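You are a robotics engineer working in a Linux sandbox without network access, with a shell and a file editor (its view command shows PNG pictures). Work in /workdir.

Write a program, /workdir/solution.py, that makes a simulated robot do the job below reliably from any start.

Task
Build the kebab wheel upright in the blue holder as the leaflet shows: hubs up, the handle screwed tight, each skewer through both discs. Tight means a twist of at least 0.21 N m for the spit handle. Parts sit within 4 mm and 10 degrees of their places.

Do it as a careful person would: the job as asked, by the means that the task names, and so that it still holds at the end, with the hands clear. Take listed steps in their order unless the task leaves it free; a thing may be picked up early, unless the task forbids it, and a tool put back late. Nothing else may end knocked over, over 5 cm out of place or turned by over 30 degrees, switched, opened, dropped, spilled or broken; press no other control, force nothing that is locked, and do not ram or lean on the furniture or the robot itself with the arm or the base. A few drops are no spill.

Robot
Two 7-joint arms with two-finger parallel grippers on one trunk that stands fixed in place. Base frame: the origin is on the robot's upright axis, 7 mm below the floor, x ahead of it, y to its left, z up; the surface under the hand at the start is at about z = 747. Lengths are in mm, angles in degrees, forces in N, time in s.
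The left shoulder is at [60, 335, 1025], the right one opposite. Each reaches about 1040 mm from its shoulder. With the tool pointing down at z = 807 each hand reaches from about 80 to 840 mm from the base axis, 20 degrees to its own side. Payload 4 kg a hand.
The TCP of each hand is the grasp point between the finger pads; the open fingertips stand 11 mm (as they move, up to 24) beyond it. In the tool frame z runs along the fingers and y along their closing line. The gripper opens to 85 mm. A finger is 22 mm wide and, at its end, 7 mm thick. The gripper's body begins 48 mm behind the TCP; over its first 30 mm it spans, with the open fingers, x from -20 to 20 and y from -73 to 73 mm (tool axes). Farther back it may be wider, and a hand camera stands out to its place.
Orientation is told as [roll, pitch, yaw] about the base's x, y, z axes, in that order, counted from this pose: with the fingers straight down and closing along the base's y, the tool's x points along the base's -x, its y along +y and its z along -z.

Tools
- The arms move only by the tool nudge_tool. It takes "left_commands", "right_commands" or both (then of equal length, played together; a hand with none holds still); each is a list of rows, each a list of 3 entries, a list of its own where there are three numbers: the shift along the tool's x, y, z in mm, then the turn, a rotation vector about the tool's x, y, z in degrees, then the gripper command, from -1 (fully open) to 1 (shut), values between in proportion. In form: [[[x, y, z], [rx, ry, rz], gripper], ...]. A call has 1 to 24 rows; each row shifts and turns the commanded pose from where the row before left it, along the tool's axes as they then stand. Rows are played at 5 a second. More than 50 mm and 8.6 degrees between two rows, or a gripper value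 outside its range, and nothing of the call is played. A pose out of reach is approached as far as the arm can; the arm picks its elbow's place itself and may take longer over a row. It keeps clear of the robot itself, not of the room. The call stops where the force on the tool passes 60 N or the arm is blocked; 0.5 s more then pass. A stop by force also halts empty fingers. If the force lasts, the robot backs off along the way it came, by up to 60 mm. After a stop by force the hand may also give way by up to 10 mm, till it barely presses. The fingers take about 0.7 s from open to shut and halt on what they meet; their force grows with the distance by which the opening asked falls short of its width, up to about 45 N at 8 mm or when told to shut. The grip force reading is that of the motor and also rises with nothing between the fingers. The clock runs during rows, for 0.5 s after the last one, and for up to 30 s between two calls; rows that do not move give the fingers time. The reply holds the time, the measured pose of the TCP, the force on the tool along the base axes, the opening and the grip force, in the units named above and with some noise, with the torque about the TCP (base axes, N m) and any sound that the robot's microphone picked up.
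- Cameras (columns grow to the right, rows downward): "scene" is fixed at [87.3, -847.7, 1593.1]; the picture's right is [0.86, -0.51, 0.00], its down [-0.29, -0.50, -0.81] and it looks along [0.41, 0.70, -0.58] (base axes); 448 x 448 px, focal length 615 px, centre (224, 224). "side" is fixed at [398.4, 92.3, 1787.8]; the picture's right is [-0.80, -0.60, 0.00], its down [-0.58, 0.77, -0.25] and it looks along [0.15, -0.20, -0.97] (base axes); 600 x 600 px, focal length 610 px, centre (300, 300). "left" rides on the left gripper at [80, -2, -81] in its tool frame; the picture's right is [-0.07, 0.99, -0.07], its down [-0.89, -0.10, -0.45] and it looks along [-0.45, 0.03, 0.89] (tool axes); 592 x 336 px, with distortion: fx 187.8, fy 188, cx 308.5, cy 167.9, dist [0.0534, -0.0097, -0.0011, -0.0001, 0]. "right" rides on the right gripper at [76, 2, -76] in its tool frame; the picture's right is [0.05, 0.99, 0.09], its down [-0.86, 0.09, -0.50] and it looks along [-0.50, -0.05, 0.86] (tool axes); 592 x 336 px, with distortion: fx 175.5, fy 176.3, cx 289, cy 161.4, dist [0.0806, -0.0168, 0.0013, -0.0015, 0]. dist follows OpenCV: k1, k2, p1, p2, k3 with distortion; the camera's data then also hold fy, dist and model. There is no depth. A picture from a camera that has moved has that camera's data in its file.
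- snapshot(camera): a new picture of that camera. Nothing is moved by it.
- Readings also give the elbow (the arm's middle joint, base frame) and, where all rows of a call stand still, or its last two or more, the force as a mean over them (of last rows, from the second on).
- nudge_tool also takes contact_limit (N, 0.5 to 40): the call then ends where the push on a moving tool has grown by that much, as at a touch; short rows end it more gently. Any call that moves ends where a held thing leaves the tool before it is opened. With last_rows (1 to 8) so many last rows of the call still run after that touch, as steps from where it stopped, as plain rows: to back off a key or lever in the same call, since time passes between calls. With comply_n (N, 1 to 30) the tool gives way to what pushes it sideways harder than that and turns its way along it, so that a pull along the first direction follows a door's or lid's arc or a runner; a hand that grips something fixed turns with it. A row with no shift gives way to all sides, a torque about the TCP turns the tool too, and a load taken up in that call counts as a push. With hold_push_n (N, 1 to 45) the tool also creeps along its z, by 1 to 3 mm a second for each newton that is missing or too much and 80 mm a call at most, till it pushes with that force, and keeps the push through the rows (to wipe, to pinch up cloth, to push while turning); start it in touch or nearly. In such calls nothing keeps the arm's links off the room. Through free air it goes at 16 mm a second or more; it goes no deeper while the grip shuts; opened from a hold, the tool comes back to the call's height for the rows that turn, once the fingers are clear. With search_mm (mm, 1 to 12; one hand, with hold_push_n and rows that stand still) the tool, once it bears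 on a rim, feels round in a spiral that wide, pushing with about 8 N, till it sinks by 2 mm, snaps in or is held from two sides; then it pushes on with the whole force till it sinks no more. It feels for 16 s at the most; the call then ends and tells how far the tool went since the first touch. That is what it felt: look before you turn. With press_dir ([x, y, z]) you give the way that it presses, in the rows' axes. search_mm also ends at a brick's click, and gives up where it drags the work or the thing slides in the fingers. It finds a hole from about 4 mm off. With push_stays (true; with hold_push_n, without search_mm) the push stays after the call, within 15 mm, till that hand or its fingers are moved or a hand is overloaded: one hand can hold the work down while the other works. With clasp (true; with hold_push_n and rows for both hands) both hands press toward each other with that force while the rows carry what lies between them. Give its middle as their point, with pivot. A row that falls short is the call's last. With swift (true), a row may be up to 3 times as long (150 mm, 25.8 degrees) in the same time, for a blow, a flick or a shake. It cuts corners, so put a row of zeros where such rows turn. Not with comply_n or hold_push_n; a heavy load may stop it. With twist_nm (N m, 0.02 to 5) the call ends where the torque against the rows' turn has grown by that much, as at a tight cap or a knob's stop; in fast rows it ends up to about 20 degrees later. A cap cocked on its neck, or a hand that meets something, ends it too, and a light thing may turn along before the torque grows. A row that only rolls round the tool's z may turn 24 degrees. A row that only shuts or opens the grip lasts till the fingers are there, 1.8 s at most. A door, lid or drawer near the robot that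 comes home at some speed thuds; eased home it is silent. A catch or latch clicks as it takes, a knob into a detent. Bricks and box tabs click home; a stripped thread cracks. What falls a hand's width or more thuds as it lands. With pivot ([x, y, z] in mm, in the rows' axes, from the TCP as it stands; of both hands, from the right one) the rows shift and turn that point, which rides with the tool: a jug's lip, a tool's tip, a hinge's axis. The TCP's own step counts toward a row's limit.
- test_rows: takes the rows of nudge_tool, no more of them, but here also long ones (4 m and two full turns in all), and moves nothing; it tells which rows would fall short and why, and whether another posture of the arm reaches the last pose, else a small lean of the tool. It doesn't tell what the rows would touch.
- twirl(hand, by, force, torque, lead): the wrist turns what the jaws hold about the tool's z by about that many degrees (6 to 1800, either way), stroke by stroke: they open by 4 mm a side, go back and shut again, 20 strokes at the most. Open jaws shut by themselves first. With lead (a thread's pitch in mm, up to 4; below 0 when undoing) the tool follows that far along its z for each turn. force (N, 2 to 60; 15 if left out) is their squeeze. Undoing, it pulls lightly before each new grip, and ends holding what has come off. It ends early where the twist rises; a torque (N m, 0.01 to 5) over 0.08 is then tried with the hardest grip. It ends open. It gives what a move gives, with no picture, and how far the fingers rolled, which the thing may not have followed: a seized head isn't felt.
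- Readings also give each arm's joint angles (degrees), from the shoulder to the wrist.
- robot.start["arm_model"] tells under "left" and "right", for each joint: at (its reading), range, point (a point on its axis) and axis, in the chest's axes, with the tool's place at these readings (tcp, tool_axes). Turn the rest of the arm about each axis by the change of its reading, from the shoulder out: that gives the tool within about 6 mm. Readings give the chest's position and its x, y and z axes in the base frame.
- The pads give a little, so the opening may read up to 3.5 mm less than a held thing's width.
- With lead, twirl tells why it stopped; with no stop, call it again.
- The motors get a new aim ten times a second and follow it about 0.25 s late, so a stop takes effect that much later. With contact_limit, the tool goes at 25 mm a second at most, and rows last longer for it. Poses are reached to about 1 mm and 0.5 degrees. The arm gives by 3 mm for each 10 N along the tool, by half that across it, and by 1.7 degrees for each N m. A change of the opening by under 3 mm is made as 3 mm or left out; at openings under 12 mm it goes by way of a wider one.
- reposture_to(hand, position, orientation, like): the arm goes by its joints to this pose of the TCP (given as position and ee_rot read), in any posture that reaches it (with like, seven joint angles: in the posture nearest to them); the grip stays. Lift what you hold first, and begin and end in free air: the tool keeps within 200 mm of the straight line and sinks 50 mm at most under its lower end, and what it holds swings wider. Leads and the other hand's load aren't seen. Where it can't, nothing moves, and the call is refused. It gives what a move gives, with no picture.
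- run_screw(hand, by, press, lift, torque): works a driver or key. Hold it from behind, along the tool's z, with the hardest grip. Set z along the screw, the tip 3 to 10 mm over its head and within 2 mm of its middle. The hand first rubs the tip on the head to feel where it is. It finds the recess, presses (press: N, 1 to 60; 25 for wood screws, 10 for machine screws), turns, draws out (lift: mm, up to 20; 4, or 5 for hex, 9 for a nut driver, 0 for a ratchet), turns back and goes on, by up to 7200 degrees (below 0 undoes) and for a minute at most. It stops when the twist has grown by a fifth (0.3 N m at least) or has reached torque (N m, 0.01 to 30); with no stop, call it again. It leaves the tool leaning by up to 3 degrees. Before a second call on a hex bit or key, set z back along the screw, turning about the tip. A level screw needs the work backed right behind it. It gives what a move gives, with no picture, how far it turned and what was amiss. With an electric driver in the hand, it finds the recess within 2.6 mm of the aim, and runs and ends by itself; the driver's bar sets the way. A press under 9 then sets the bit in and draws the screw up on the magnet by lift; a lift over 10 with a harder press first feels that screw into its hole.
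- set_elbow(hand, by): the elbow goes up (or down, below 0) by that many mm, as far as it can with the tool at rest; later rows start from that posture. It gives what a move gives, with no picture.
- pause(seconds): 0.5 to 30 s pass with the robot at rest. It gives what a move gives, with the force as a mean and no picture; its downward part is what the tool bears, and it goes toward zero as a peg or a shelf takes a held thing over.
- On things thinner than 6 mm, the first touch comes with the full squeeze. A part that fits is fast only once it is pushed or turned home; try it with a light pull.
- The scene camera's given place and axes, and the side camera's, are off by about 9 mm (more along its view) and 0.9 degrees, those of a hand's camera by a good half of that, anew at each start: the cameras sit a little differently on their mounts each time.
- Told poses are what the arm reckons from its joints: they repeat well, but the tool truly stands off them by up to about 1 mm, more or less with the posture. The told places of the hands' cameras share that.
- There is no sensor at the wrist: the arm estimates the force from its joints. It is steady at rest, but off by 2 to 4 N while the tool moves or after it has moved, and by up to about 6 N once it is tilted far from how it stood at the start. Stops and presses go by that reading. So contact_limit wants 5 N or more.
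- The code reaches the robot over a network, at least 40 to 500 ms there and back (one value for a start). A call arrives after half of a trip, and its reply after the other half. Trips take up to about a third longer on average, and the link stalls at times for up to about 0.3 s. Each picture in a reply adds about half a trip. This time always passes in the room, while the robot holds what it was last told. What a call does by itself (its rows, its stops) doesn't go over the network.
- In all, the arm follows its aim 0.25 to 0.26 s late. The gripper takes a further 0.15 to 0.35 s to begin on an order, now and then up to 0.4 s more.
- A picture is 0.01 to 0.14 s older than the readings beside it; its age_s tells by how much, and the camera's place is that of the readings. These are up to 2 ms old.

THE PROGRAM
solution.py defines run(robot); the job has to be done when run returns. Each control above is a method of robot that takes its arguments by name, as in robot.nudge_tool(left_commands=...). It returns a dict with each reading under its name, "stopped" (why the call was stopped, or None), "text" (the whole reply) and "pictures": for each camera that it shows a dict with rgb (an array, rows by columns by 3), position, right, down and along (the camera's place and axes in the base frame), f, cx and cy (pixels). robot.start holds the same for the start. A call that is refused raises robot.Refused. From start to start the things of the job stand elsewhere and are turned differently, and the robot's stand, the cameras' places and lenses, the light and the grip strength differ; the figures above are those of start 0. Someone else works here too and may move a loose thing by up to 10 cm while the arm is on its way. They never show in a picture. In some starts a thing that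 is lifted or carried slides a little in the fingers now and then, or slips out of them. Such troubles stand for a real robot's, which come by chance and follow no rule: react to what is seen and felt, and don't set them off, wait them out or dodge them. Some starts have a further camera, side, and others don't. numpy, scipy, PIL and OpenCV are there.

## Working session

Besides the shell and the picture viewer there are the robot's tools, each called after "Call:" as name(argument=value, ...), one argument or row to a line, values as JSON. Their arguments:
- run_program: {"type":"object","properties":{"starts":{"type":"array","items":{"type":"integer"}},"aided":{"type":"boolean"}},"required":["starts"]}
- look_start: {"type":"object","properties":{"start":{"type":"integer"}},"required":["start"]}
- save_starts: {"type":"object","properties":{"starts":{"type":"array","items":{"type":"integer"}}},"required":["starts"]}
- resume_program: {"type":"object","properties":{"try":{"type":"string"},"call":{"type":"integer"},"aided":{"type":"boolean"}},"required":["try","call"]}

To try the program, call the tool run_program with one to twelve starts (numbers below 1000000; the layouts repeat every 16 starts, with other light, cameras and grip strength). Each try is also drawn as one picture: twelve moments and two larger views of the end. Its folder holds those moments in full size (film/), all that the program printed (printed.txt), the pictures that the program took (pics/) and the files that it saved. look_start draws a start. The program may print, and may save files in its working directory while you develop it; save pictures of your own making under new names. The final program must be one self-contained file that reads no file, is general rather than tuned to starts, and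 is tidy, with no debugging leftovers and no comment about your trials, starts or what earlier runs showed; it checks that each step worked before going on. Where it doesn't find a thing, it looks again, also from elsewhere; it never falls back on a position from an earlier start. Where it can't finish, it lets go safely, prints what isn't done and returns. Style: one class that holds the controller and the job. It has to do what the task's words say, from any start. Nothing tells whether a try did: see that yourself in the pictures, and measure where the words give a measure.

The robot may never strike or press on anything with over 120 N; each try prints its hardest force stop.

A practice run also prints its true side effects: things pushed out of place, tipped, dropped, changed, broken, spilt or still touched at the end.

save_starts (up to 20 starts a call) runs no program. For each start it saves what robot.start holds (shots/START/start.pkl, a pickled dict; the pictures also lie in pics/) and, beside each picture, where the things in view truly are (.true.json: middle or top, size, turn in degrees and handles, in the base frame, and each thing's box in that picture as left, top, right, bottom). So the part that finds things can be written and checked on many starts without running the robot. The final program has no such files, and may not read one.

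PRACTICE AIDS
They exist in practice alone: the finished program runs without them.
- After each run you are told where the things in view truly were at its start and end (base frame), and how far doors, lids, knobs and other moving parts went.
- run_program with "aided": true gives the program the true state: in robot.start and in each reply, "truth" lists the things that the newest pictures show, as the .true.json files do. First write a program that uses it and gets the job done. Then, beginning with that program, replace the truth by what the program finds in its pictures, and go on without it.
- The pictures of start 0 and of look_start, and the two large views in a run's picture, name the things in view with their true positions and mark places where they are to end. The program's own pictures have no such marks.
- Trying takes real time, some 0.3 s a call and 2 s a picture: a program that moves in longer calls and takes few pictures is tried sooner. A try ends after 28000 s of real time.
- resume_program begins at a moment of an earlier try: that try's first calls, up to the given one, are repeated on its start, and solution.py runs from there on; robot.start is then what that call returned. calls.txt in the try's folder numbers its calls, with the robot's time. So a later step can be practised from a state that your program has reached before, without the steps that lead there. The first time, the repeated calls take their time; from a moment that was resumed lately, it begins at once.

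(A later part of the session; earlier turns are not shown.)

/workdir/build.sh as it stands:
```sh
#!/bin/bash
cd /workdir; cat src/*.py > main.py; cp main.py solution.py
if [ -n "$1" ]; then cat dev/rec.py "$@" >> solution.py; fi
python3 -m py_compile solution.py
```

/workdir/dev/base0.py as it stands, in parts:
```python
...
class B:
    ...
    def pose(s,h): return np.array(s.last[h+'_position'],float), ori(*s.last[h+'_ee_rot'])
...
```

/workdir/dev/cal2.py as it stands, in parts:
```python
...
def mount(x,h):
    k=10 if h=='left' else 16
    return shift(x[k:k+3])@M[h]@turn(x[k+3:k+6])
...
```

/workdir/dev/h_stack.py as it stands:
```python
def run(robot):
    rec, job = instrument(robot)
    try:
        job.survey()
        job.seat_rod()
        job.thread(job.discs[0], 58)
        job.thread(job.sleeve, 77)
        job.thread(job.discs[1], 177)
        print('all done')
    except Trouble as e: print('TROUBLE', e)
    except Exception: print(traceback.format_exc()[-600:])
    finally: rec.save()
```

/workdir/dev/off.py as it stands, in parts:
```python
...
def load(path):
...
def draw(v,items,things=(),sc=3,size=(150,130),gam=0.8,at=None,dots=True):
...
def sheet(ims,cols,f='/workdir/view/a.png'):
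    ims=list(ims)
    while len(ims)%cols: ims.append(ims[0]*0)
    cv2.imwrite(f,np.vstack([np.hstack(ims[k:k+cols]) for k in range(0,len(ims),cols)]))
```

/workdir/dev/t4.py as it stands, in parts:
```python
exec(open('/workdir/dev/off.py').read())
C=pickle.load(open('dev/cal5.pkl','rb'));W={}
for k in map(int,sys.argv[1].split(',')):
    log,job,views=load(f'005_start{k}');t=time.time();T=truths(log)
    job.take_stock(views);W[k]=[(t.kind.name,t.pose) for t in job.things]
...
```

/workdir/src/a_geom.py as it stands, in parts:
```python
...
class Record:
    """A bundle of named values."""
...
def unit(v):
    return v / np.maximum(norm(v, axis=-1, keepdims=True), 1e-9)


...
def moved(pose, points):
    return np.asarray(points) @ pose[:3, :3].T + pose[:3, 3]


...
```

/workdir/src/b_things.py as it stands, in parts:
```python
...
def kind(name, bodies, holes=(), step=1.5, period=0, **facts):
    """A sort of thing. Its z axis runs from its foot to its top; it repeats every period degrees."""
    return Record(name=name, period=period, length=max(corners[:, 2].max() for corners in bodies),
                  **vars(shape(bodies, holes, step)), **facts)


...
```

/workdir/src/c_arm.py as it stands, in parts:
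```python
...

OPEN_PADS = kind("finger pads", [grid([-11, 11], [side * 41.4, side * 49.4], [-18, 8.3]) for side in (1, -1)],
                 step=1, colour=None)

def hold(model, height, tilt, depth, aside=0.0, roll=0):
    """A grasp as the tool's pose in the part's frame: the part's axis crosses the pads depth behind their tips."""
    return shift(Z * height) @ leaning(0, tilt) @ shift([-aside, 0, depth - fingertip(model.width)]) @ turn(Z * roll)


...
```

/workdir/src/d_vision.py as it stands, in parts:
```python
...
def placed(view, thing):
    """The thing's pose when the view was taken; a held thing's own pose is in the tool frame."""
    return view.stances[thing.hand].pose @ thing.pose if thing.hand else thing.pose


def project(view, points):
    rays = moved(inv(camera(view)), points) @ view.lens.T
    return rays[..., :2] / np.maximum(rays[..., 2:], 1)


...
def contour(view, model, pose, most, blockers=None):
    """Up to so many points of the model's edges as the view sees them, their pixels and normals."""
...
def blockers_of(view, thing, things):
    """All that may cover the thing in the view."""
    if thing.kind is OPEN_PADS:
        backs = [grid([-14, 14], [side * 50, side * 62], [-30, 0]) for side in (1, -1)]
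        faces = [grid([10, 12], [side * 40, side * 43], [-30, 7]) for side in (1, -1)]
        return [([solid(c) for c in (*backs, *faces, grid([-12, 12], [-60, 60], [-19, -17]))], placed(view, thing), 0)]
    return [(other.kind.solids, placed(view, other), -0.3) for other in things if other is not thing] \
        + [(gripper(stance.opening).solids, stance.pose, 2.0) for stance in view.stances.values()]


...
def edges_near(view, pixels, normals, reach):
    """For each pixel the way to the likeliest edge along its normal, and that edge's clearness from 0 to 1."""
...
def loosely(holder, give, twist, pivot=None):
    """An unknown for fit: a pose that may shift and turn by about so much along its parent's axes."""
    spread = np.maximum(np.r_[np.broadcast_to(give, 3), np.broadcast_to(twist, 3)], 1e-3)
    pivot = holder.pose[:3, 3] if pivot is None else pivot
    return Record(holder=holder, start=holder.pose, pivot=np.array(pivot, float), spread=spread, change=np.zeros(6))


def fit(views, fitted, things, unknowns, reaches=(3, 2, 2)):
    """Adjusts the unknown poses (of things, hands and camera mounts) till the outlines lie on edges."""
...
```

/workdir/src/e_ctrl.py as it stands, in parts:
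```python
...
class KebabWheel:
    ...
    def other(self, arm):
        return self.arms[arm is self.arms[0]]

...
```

View /workdir/view/a.png

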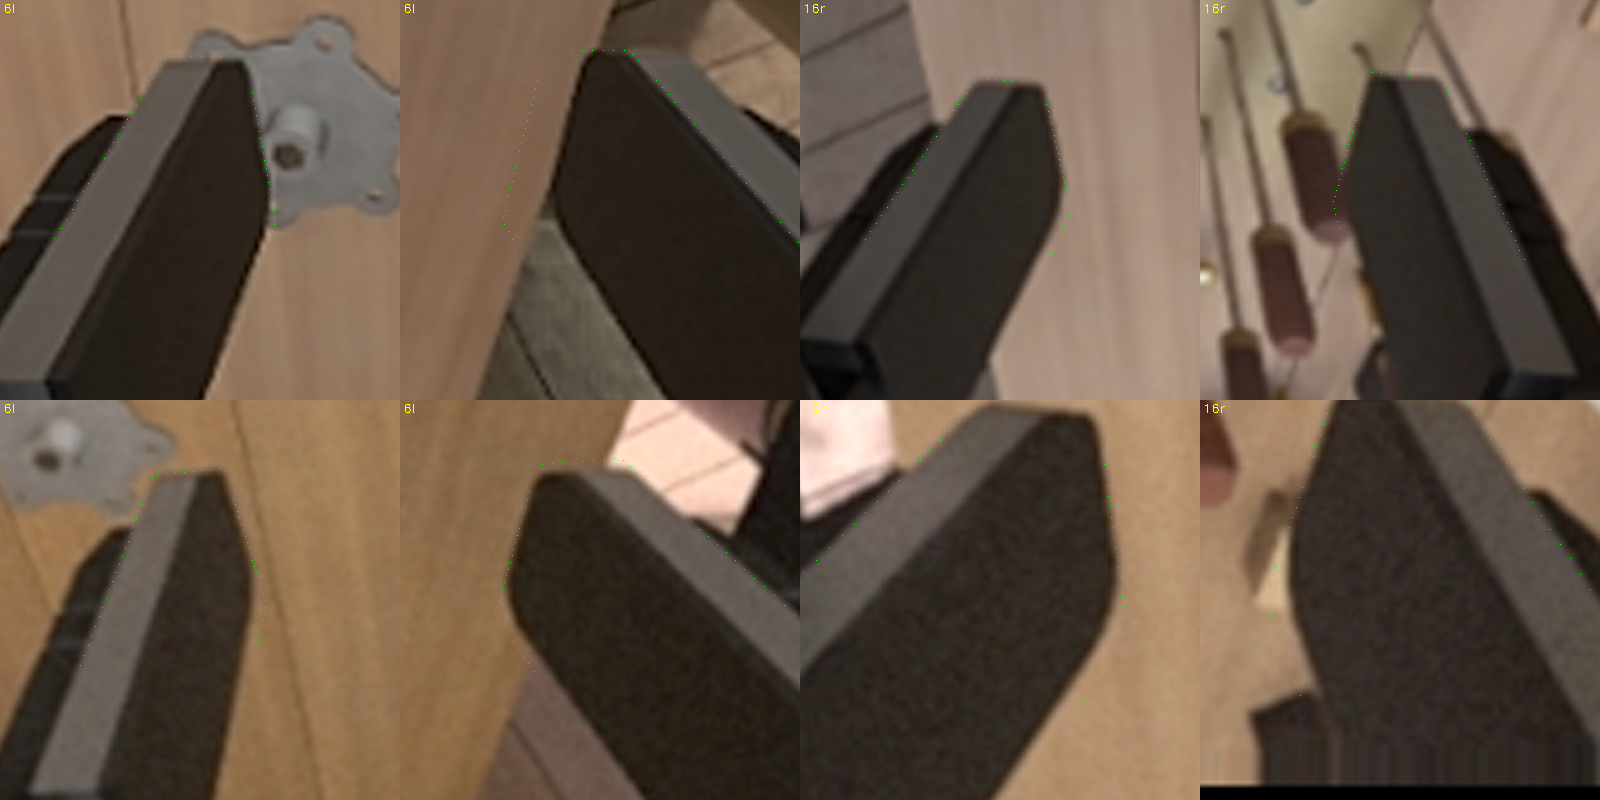

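```bash
cd /workdir && python3 - <<'E'
s=open('src/c_arm.py').read()
a=s.index('OPEN_PADS =');b=s.index('def hold(')
s=s[:a]+'''def pad_edges(*lines):
    """The edges of the open finger pads that the hand's own camera sees, from one pad's pairs of ends."""
    ends = np.vstack([np.multiply(lines, [1, side, 1]) for side in (1, -1)])
    points = np.vstack([np.linspace(a, b, 16) for a, b in ends])
    faces = np.tile(X, (len(points), 1))
    return Record(name="finger pads", colour=None, solids=[], points=points, first=faces, second=faces,
                  tangents=np.repeat(unit(ends[:, 1] - ends[:, 0]), 16, 0), sharp=np.ones(len(points), bool))


OPEN_PADS = pad_edges([(-7, 42.5, 10), (8, 42.5, 10)], [(-11, 42.5, 5), (-11, 42.5, -15)],
                      [(10, 44, 9), (10, 48.5, 9)], [(11, 50, 7), (11, 50, -2)])


'''+s[b:]
open('src/c_arm.py','w').write(s)
s=open('src/d_vision.py').read()
a=s.index('        backs = [grid');b=s.index('    return [(other.kind.solids')
s=s[:a]+"        return []\n"+s[b:]
open('src/d_vision.py','w').write(s)
E
./build.sh dev/h_stack.py; cat > dev/t5.py <<'E'
exec(open('/workdir/dev/off.py').read())
C=pickle.load(open('dev/cal5.pkl','rb'));ims=[];R=[];R2=[]
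for k in range(12):
    log,job,views=load(f'005_start{k}')
    for a,m in zip(job.arms,C[k]['mounts']):
        a.mount.pose=m;V=[v for v in views if v.hand==a.name];p=Record(kind=OPEN_PADS,pose=np.eye(4),hand=a.name)
        fit(V,[p],[],[loosely(p,2,0.3)],(4,3,2))
        rows=[]
        for v in V:
            P,px,n=contour(v,OPEN_PADS,placed(v,p),500);way,cl=edges_near(v,px,n,3);q=px+way[:,None]*n
            P,px,n=contour(v,OPEN_PADS,v.stances[v.hand].pose,500)
            pull=np.column_stack([((project(v,P+0.1*ax)-px)*n).sum(1)*10 for ax in v.stances[v.hand].pose[:3,:3].T])
            d=(((q-px)*n).sum(1)/(pull**2).sum(1))[:,None]*pull;d[cl<0.4]=np.nan;rows.append(d.reshape(8,16,3))
        R.append(np.nanmedian(np.concatenate(rows,1),1))
        if k in (2,5): ims+=[draw(V[1],[p],sc=4,size=(90,90),at=moved(V[1].stances[a.name].pose,[0,s*45,0])) for s in (-1,1)]
R=np.array(R);R[:,4:,1]*=-1;M=np.nanmedian(R,0);print((M[:4]+M[4:])/2);print(norm(np.nanstd(R,0),axis=1))
sheet(ims,4)
E
python3 dev/t5.py 2>&1 | grep -v Warn
```

```text
[[ 0.   -0.23  0.11]
 [ 0.07  0.18 -0.  ]
 [ 0.04 -0.    0.03]
 [-0.29 -0.37 -0.  ]]
[0.46 0.37 0.6  0.38 0.51 0.34 0.59 0.35]
```

View /workdir/view/a.png

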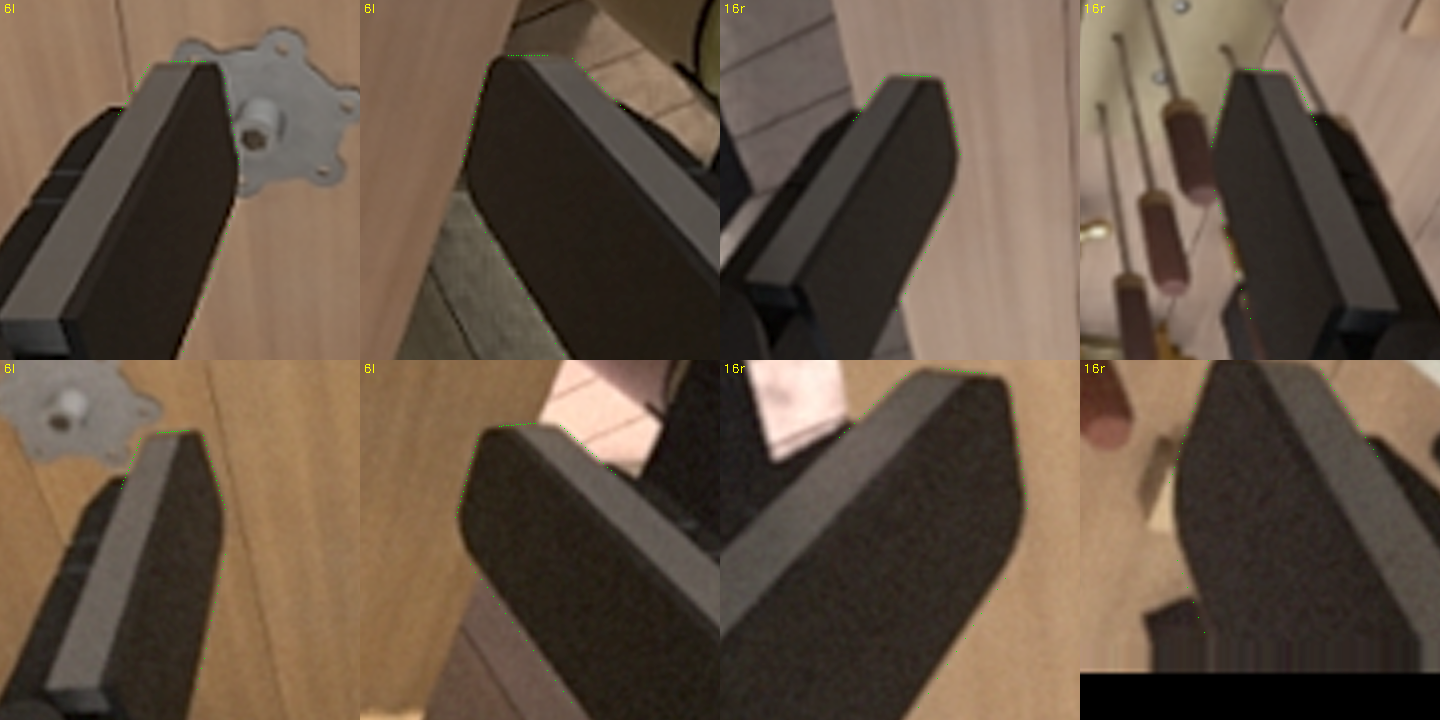

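```bash
cd /workdir && ls -la . src dev && cat build.sh && wc -l src/*.py && cat src/a_geom.py src/b_things.py
```

```text
.:
total 168
drwxr-xr-x 11 agent agent  4096 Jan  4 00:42 .
drwxr-xr-x 22 root  root   4096 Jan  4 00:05 ..
drwxr-xr-x  2 agent agent  4096 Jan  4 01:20 __pycache__
-rwxr-xr-x  1 agent agent   166 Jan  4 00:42 build.sh
drwxr-xr-x  2 agent agent  4096 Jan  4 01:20 dev
-rw-r--r--  1 agent agent 56635 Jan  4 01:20 main.py
drwxr-xr-x  2 agent agent  4096 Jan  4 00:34 p
drwxr-xr-x  2 agent agent  4096 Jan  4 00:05 pics
drwxr-xr-x 17 agent agent  4096 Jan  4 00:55 runs
drwxr-xr-x 22 agent agent  4096 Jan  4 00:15 shots
-rw-r--r--  1 agent agent 61162 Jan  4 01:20 solution.py
drwxr-xr-x  2 agent agent  4096 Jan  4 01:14 src
drwxr-xr-x  3 agent agent  4096 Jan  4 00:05 start0
drwxr-xr-x  2 agent agent  4096 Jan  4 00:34 view

dev:
total 156
drwxr-xr-x  2 agent agent  4096 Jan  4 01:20 .
drwxr-xr-x 11 agent agent  4096 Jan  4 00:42 ..
-rw-r--r--  1 agent agent  2189 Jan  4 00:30 base0.py
-rw-r--r--  1 agent agent  1446 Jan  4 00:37 cal1.pkl
-rw-r--r--  1 agent agent  1742 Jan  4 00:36 cal1.py
-rw-r--r--  1 agent agent  2448 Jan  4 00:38 cal2.pkl
-rw-r--r--  1 agent agent  2412 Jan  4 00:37 cal2.py
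-rw-r--r--  1 agent agent  6333 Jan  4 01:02 cal5.pkl
-rw-r--r--  1 agent agent   720 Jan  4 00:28 crop.py
-rw-r--r--  1 agent agent   243 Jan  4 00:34 dump.py
-rw-r--r--  1 agent agent  2304 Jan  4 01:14 fake.py
-rw-r--r--  1 agent agent   366 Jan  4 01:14 h_stack.py
-rw-r--r--  1 agent agent   229 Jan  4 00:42 h_survey.py
-rw-r--r--  1 agent agent  1669 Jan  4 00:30 kin0.py
-rw-r--r--  1 agent agent   772 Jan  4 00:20 mont.py
-rw-r--r--  1 agent agent   354 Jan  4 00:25 mont2.py
-rw-r--r--  1 agent agent  2050 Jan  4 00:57 off.py
-rw-r--r--  1 agent agent  4161 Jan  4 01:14 rec.py
-rw-r--r--  1 agent agent   705 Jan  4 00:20 summ.py
-rw-r--r--  1 agent agent  1074 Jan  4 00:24 summ2.py
-rw-r--r--  1 agent agent   872 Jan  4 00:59 t1.py
-rw-r--r--  1 agent agent  1757 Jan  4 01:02 t2.py
-rw-r--r--  1 agent agent  1050 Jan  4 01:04 t3.py
-rw-r--r--  1 agent agent   629 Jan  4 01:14 t4.py
-rw-r--r--  1 agent agent  1105 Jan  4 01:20 t5.py
-rw-r--r--  1 agent agent   360 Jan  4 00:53 t_sweep.py
-rw-r--r--  1 agent agent  1429 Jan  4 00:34 vis0.py
-rw-r--r--  1 agent agent  5880 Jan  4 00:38 vis1.py
-rw-r--r--  1 agent agent 32475 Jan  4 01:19 worlds.pkl

src:
total 80
drwxr-xr-x  2 agent agent  4096 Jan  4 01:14 .
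drwxr-xr-x 11 agent agent  4096 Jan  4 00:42 ..
-rw-r--r--  1 agent agent  4558 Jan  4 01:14 a_geom.py
-rw-r--r--  1 agent agent  3580 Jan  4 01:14 b_things.py
-rw-r--r--  1 agent agent  9075 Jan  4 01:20 c_arm.py
-rw-r--r--  1 agent agent 16146 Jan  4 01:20 d_vision.py
-rw-r--r--  1 agent agent 10023 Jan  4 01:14 e_ctrl.py
-rw-r--r--  1 agent agent  5875 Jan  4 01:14 f_find.py
-rw-r--r--  1 agent agent  7330 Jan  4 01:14 g_hand.py
-rw-r--r--  1 agent agent    48 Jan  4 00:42 z_run.py
#!/bin/bash
cd /workdir; cat src/*.py > main.py; cp main.py solution.py
if [ -n "$1" ]; then cat dev/rec.py "$@" >> solution.py; fi
python3 -m py_compile solution.py
  133 src/a_geom.py
   67 src/b_things.py
  180 src/c_arm.py
  315 src/d_vision.py
  191 src/e_ctrl.py
  106 src/f_find.py
  135 src/g_hand.py
    4 src/z_run.py
 1131 total
"""Builds the kebab wheel in the blue holder with two arms and their hand cameras.

Things are found and measured by fitting their known outlines to the edges in
the pictures. Lengths are in mm, angles in degrees, poses are 4 x 4 matrices.
"""
import itertools
from functools import lru_cache

import cv2
import numpy as np
from numpy.linalg import inv, norm
from scipy.spatial import ConvexHull
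from scipy.spatial.transform import Rotation

X, Y, Z = np.eye(3)


class Record:
    """A bundle of named values."""

    def __init__(self, **values):
        vars(self).update(values)


# ---------------------------------------------------------------- geometry

def unit(v):
    return v / np.maximum(norm(v, axis=-1, keepdims=True), 1e-9)


def heading(v):
    return np.degrees(np.arctan2(v[1], v[0]))


def toward(azimuth, elevation=0.0):
    a, e = np.radians([azimuth, elevation])
    return np.array([np.cos(a) * np.cos(e), np.sin(a) * np.cos(e), np.sin(e)])


def wrap(angle, period=360.0):
    return (angle + period / 2) % period - period / 2


def angle_between(a, b):
    return np.degrees(np.arccos(np.clip(unit(a) @ unit(b), -1, 1)))


def shift(v):
    pose = np.eye(4)
    pose[:3, 3] = v
    return pose


def turn(rotvec, about=(0, 0, 0)):
    pose = np.eye(4)
    pose[:3, :3] = cv2.Rodrigues(np.radians(np.asarray(rotvec, float)))[0]
    pose[:3, 3] = about - pose[:3, :3] @ about
    return pose


def turn_of(pose):
    return Rotation.from_matrix(pose[..., :3, :3]).as_rotvec(degrees=True)


def frame(origin, z, x):
    """The pose at origin with the given z axis and its x axis as near to x as can be."""
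    pose = shift(origin)
    z = unit(np.asarray(z, float))
    y = unit(np.cross(z, x))
    pose[:3, :3] = np.column_stack([np.cross(y, z), y, z])
    return pose


def moved(pose, points):
    return np.asarray(points) @ pose[:3, :3].T + pose[:3, 3]


def leaning(azimuth, tilt, roll=0.0):
    """A tool whose wrist leans toward azimuth; without roll its camera is on that side."""
    return turn(Z * azimuth) @ turn(Y * tilt) @ turn(Z * roll) @ turn(X * 180)


def ring(radius, z, sides=32, at=(0, 0), phase=0.0):
    a = np.radians(phase + np.arange(sides) * 360 / sides)
    return np.column_stack([at[0] + radius * np.cos(a), at[1] + radius * np.sin(a), np.full(sides, z)])


def lathe(*profile, **how):
    """The corners of a convex body of rotation or prism, from (radius, z) pairs."""
    return np.vstack([ring(radius, z, **how) for radius, z in profile])


def grid(*axes):
    return np.stack(np.meshgrid(*axes, indexing="ij"), -1).reshape(-1, len(axes)).astype(float)


def solid(corners):
    centre = (corners.min(0) + corners.max(0)) / 2
    return Record(planes=np.unique(ConvexHull(corners).equations.round(5), axis=0), corners=corners,
                  centre=centre, radius=norm(corners - centre, axis=1).max())


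def outside(body, points):
    """How far points lie outside a convex solid, at least."""
    return (points @ body.planes[:, :3].T + body.planes[:, 3]).max(-1)


def shape(bodies, holes=(), step=1.5):
    """Convex solids and points along their edges; holes are (rim corners, face normal)."""
    def along(a, b, first, second, sharp, index):
        count = max(1, round(norm(b - a) / step))
        return [[*(a + (b - a) * (i + 0.5) / count), *unit(b - a), *first, *second, sharp, index]
                for i in range(count)]

    solids, rows = [solid(corners) for corners in bodies], []
    for index, corners in enumerate(bodies):
        hull = ConvexHull(corners)
        for face, k in itertools.product(range(hull.nsimplex), range(3)):
            first, second = hull.equations[[face, hull.neighbors[face, k]], :3]
            if face < hull.neighbors[face, k] and first @ second < 0.9999:
                ends = corners[np.delete(hull.simplices[face], k)]
                rows += along(*ends, first, second, first @ second < 0.6, index)
    rows = np.array(rows)
    aside = 0.3 * unit(rows[:, 6:9] - rows[:, 9:12])
    free = [(rows[:, 13] == index) | (outside(body, rows[:, :3] + sign * aside) > 0)
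            for index, body in enumerate(solids) for sign in (1, -1)]
    rows = rows[np.all(free, 0)].tolist()
    for corners, normal in holes:
        for a, b in zip(corners, np.roll(corners, 1, 0)):
            rows += along(a, b, normal, normal, True, -1)
    rows = np.array(rows)
    return Record(solids=solids, points=rows[:, :3], tangents=rows[:, 3:6], first=rows[:, 6:9],
                  second=rows[:, 9:12], sharp=rows[:, 12] > 0, body=rows[:, 13].astype(int))


# ---------------------------------------------------------------- the things

HOLE_CIRCLE = [46 * toward(60 * i) for i in range(6)]
SOCKET_MOUTH, SOCKET_FLOOR = 46.0, 9.0
COLLAR_TOP, PLATE = 58.0, 2.5
SKEWER_SHAFT = 135.0


def kind(name, bodies, holes=(), step=1.5, period=0, **facts):
    """A sort of thing. Its z axis runs from its foot to its top; it repeats every period degrees."""
    return Record(name=name, period=period, length=max(corners[:, 2].max() for corners in bodies),
                  **vars(shape(bodies, holes, step)), **facts)


def middle(thing):
    return moved(thing.pose, Z * thing.kind.length / 2)


def turned(pose, end, step):
    return [turn(Z * yaw) @ pose for yaw in np.arange(0, end, step)]


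def lying(height, middle, slope=0.0):
    return frame(Z * height, toward(0, slope), Y) @ shift(-Z * middle)


HOLDER = kind(
    "holder", [grid([-50, 50], [-32, 32], [0, 9]), lathe((20, 9), (20, SOCKET_MOUTH))],
    [(ring(7.5, SOCKET_MOUTH, 6), Z), (ring(20.1, 9), Z)], period=180,
    colour="blue", spots=grid([-40, 40], [-15, 15], [9]), rests=turned(np.eye(4), 180, 10))
ROD = kind(
    "spit rod", [lathe((4.6, 0), (7, 2.5), (7, 190.5), (4.4, 194.5), sides=6),
                 lathe((12.8, 49), (12.8, COLLAR_TOP)), lathe((3.8, 194.5), (3.8, 209), (1.8, 212), sides=16)],
    period=60, colour="steel", spots=grid([0], [0], [20, 80, 100, 120, 140, 160, 180]), width=12, slack=9,
    rests=turned(lying(24.5, 106), 360, 4))
DISC = kind(
    "skewer disc", [lathe((43.1, 0), (43.1, PLATE), sides=48), lathe((12, PLATE), (12, 19))]
    + [lathe((11.5, 0), (11.5, PLATE), sides=24, at=at) for at in HOLE_CIRCLE],
    [(ring(7.5, 19, 6), Z), (ring(7.5, 0, 6), -Z)]
    + [(ring(3.45, z, 14, at), face) for at in HOLE_CIRCLE for z, face in ((PLATE, Z), (0, -Z))],
    period=60, colour="steel", spots=ring(30, PLATE, 8), width=24, slack=14, rests=turned(np.eye(4), 60, 7.5))
SLEEVE = kind(
    "spacer sleeve", [lathe((10.4, 0), (10.4, 100))], [(ring(7.8, 100), Z), (ring(7.8, 0), -Z)],
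    colour="brass", spots=grid([0], [0], range(10, 91, 20)), width=21, slack=16, rests=[shift(Z * 8)])
HANDLE = kind(
    "spit handle", [lathe((12.8, 0), (14.7, 4), (14.7, 40.5), (11.6, 45), sides=8, phase=22.5)], period=45,
    colour="black", spots=grid([-6, 6], [0], [8, 22, 36]), width=27, slack=11, rests=turned(lying(13.7, 22.5), 180, 15))
SKEWER = kind(
    "kebab skewer", [lathe((6.4, SKEWER_SHAFT), (6.4, 167), (4.6, 170), sides=24),
                     lathe((0.5, 0), (2, 7), (2, SKEWER_SHAFT), sides=12)],
    colour="maroon", spots=grid([0], [0], [146, 154, 162]), width=13, slack=12, rests=[shift(Z * 6)])
BLOCK = kind("skewer block", [grid([-65, 65], [-43, 43], [0, 50.5])], step=3, period=180, colour=None)
SLOTS = grid([-46, 0, 46], [-25, 25], [6])
RACK = kind(
    "block of skewers", [BLOCK.solids[0].corners] + [slot + SKEWER.solids[0].corners for slot in SLOTS], step=3,
    colour="maroon", spots=SLOTS + Z * 154, rests=turned(np.eye(4), 180, 6))
CRADLE = kind(
    "rod rest", [grid([-97, 97], [-21.6, 21.6], [0, 6])]
    + [grid([x - 5.8, x + 5.8], [side * 11.6, side * 21.6], [6, 24]) for x in (-85.4, 62.4) for side in (1, -1)],
    step=2, period=360, colour=None)
PEG = kind("sleeve peg", [lathe((21.7, 0), (21.7, 8)), lathe((6, 8), (6, 50))], colour=None)
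LEAFLET = kind(
    "leaflet", [np.vstack([grid([0, 190], [-210, 210], [0]), grid([134], [-210, 210], [265])])], step=6,
    period=360, colour="steel", spots=moved(turn(Y * 26.8), grid([0], range(-190, 191, 76), [10, 60, 150])),
    rests=turned(turn(Z * -20), 41, 2))
```

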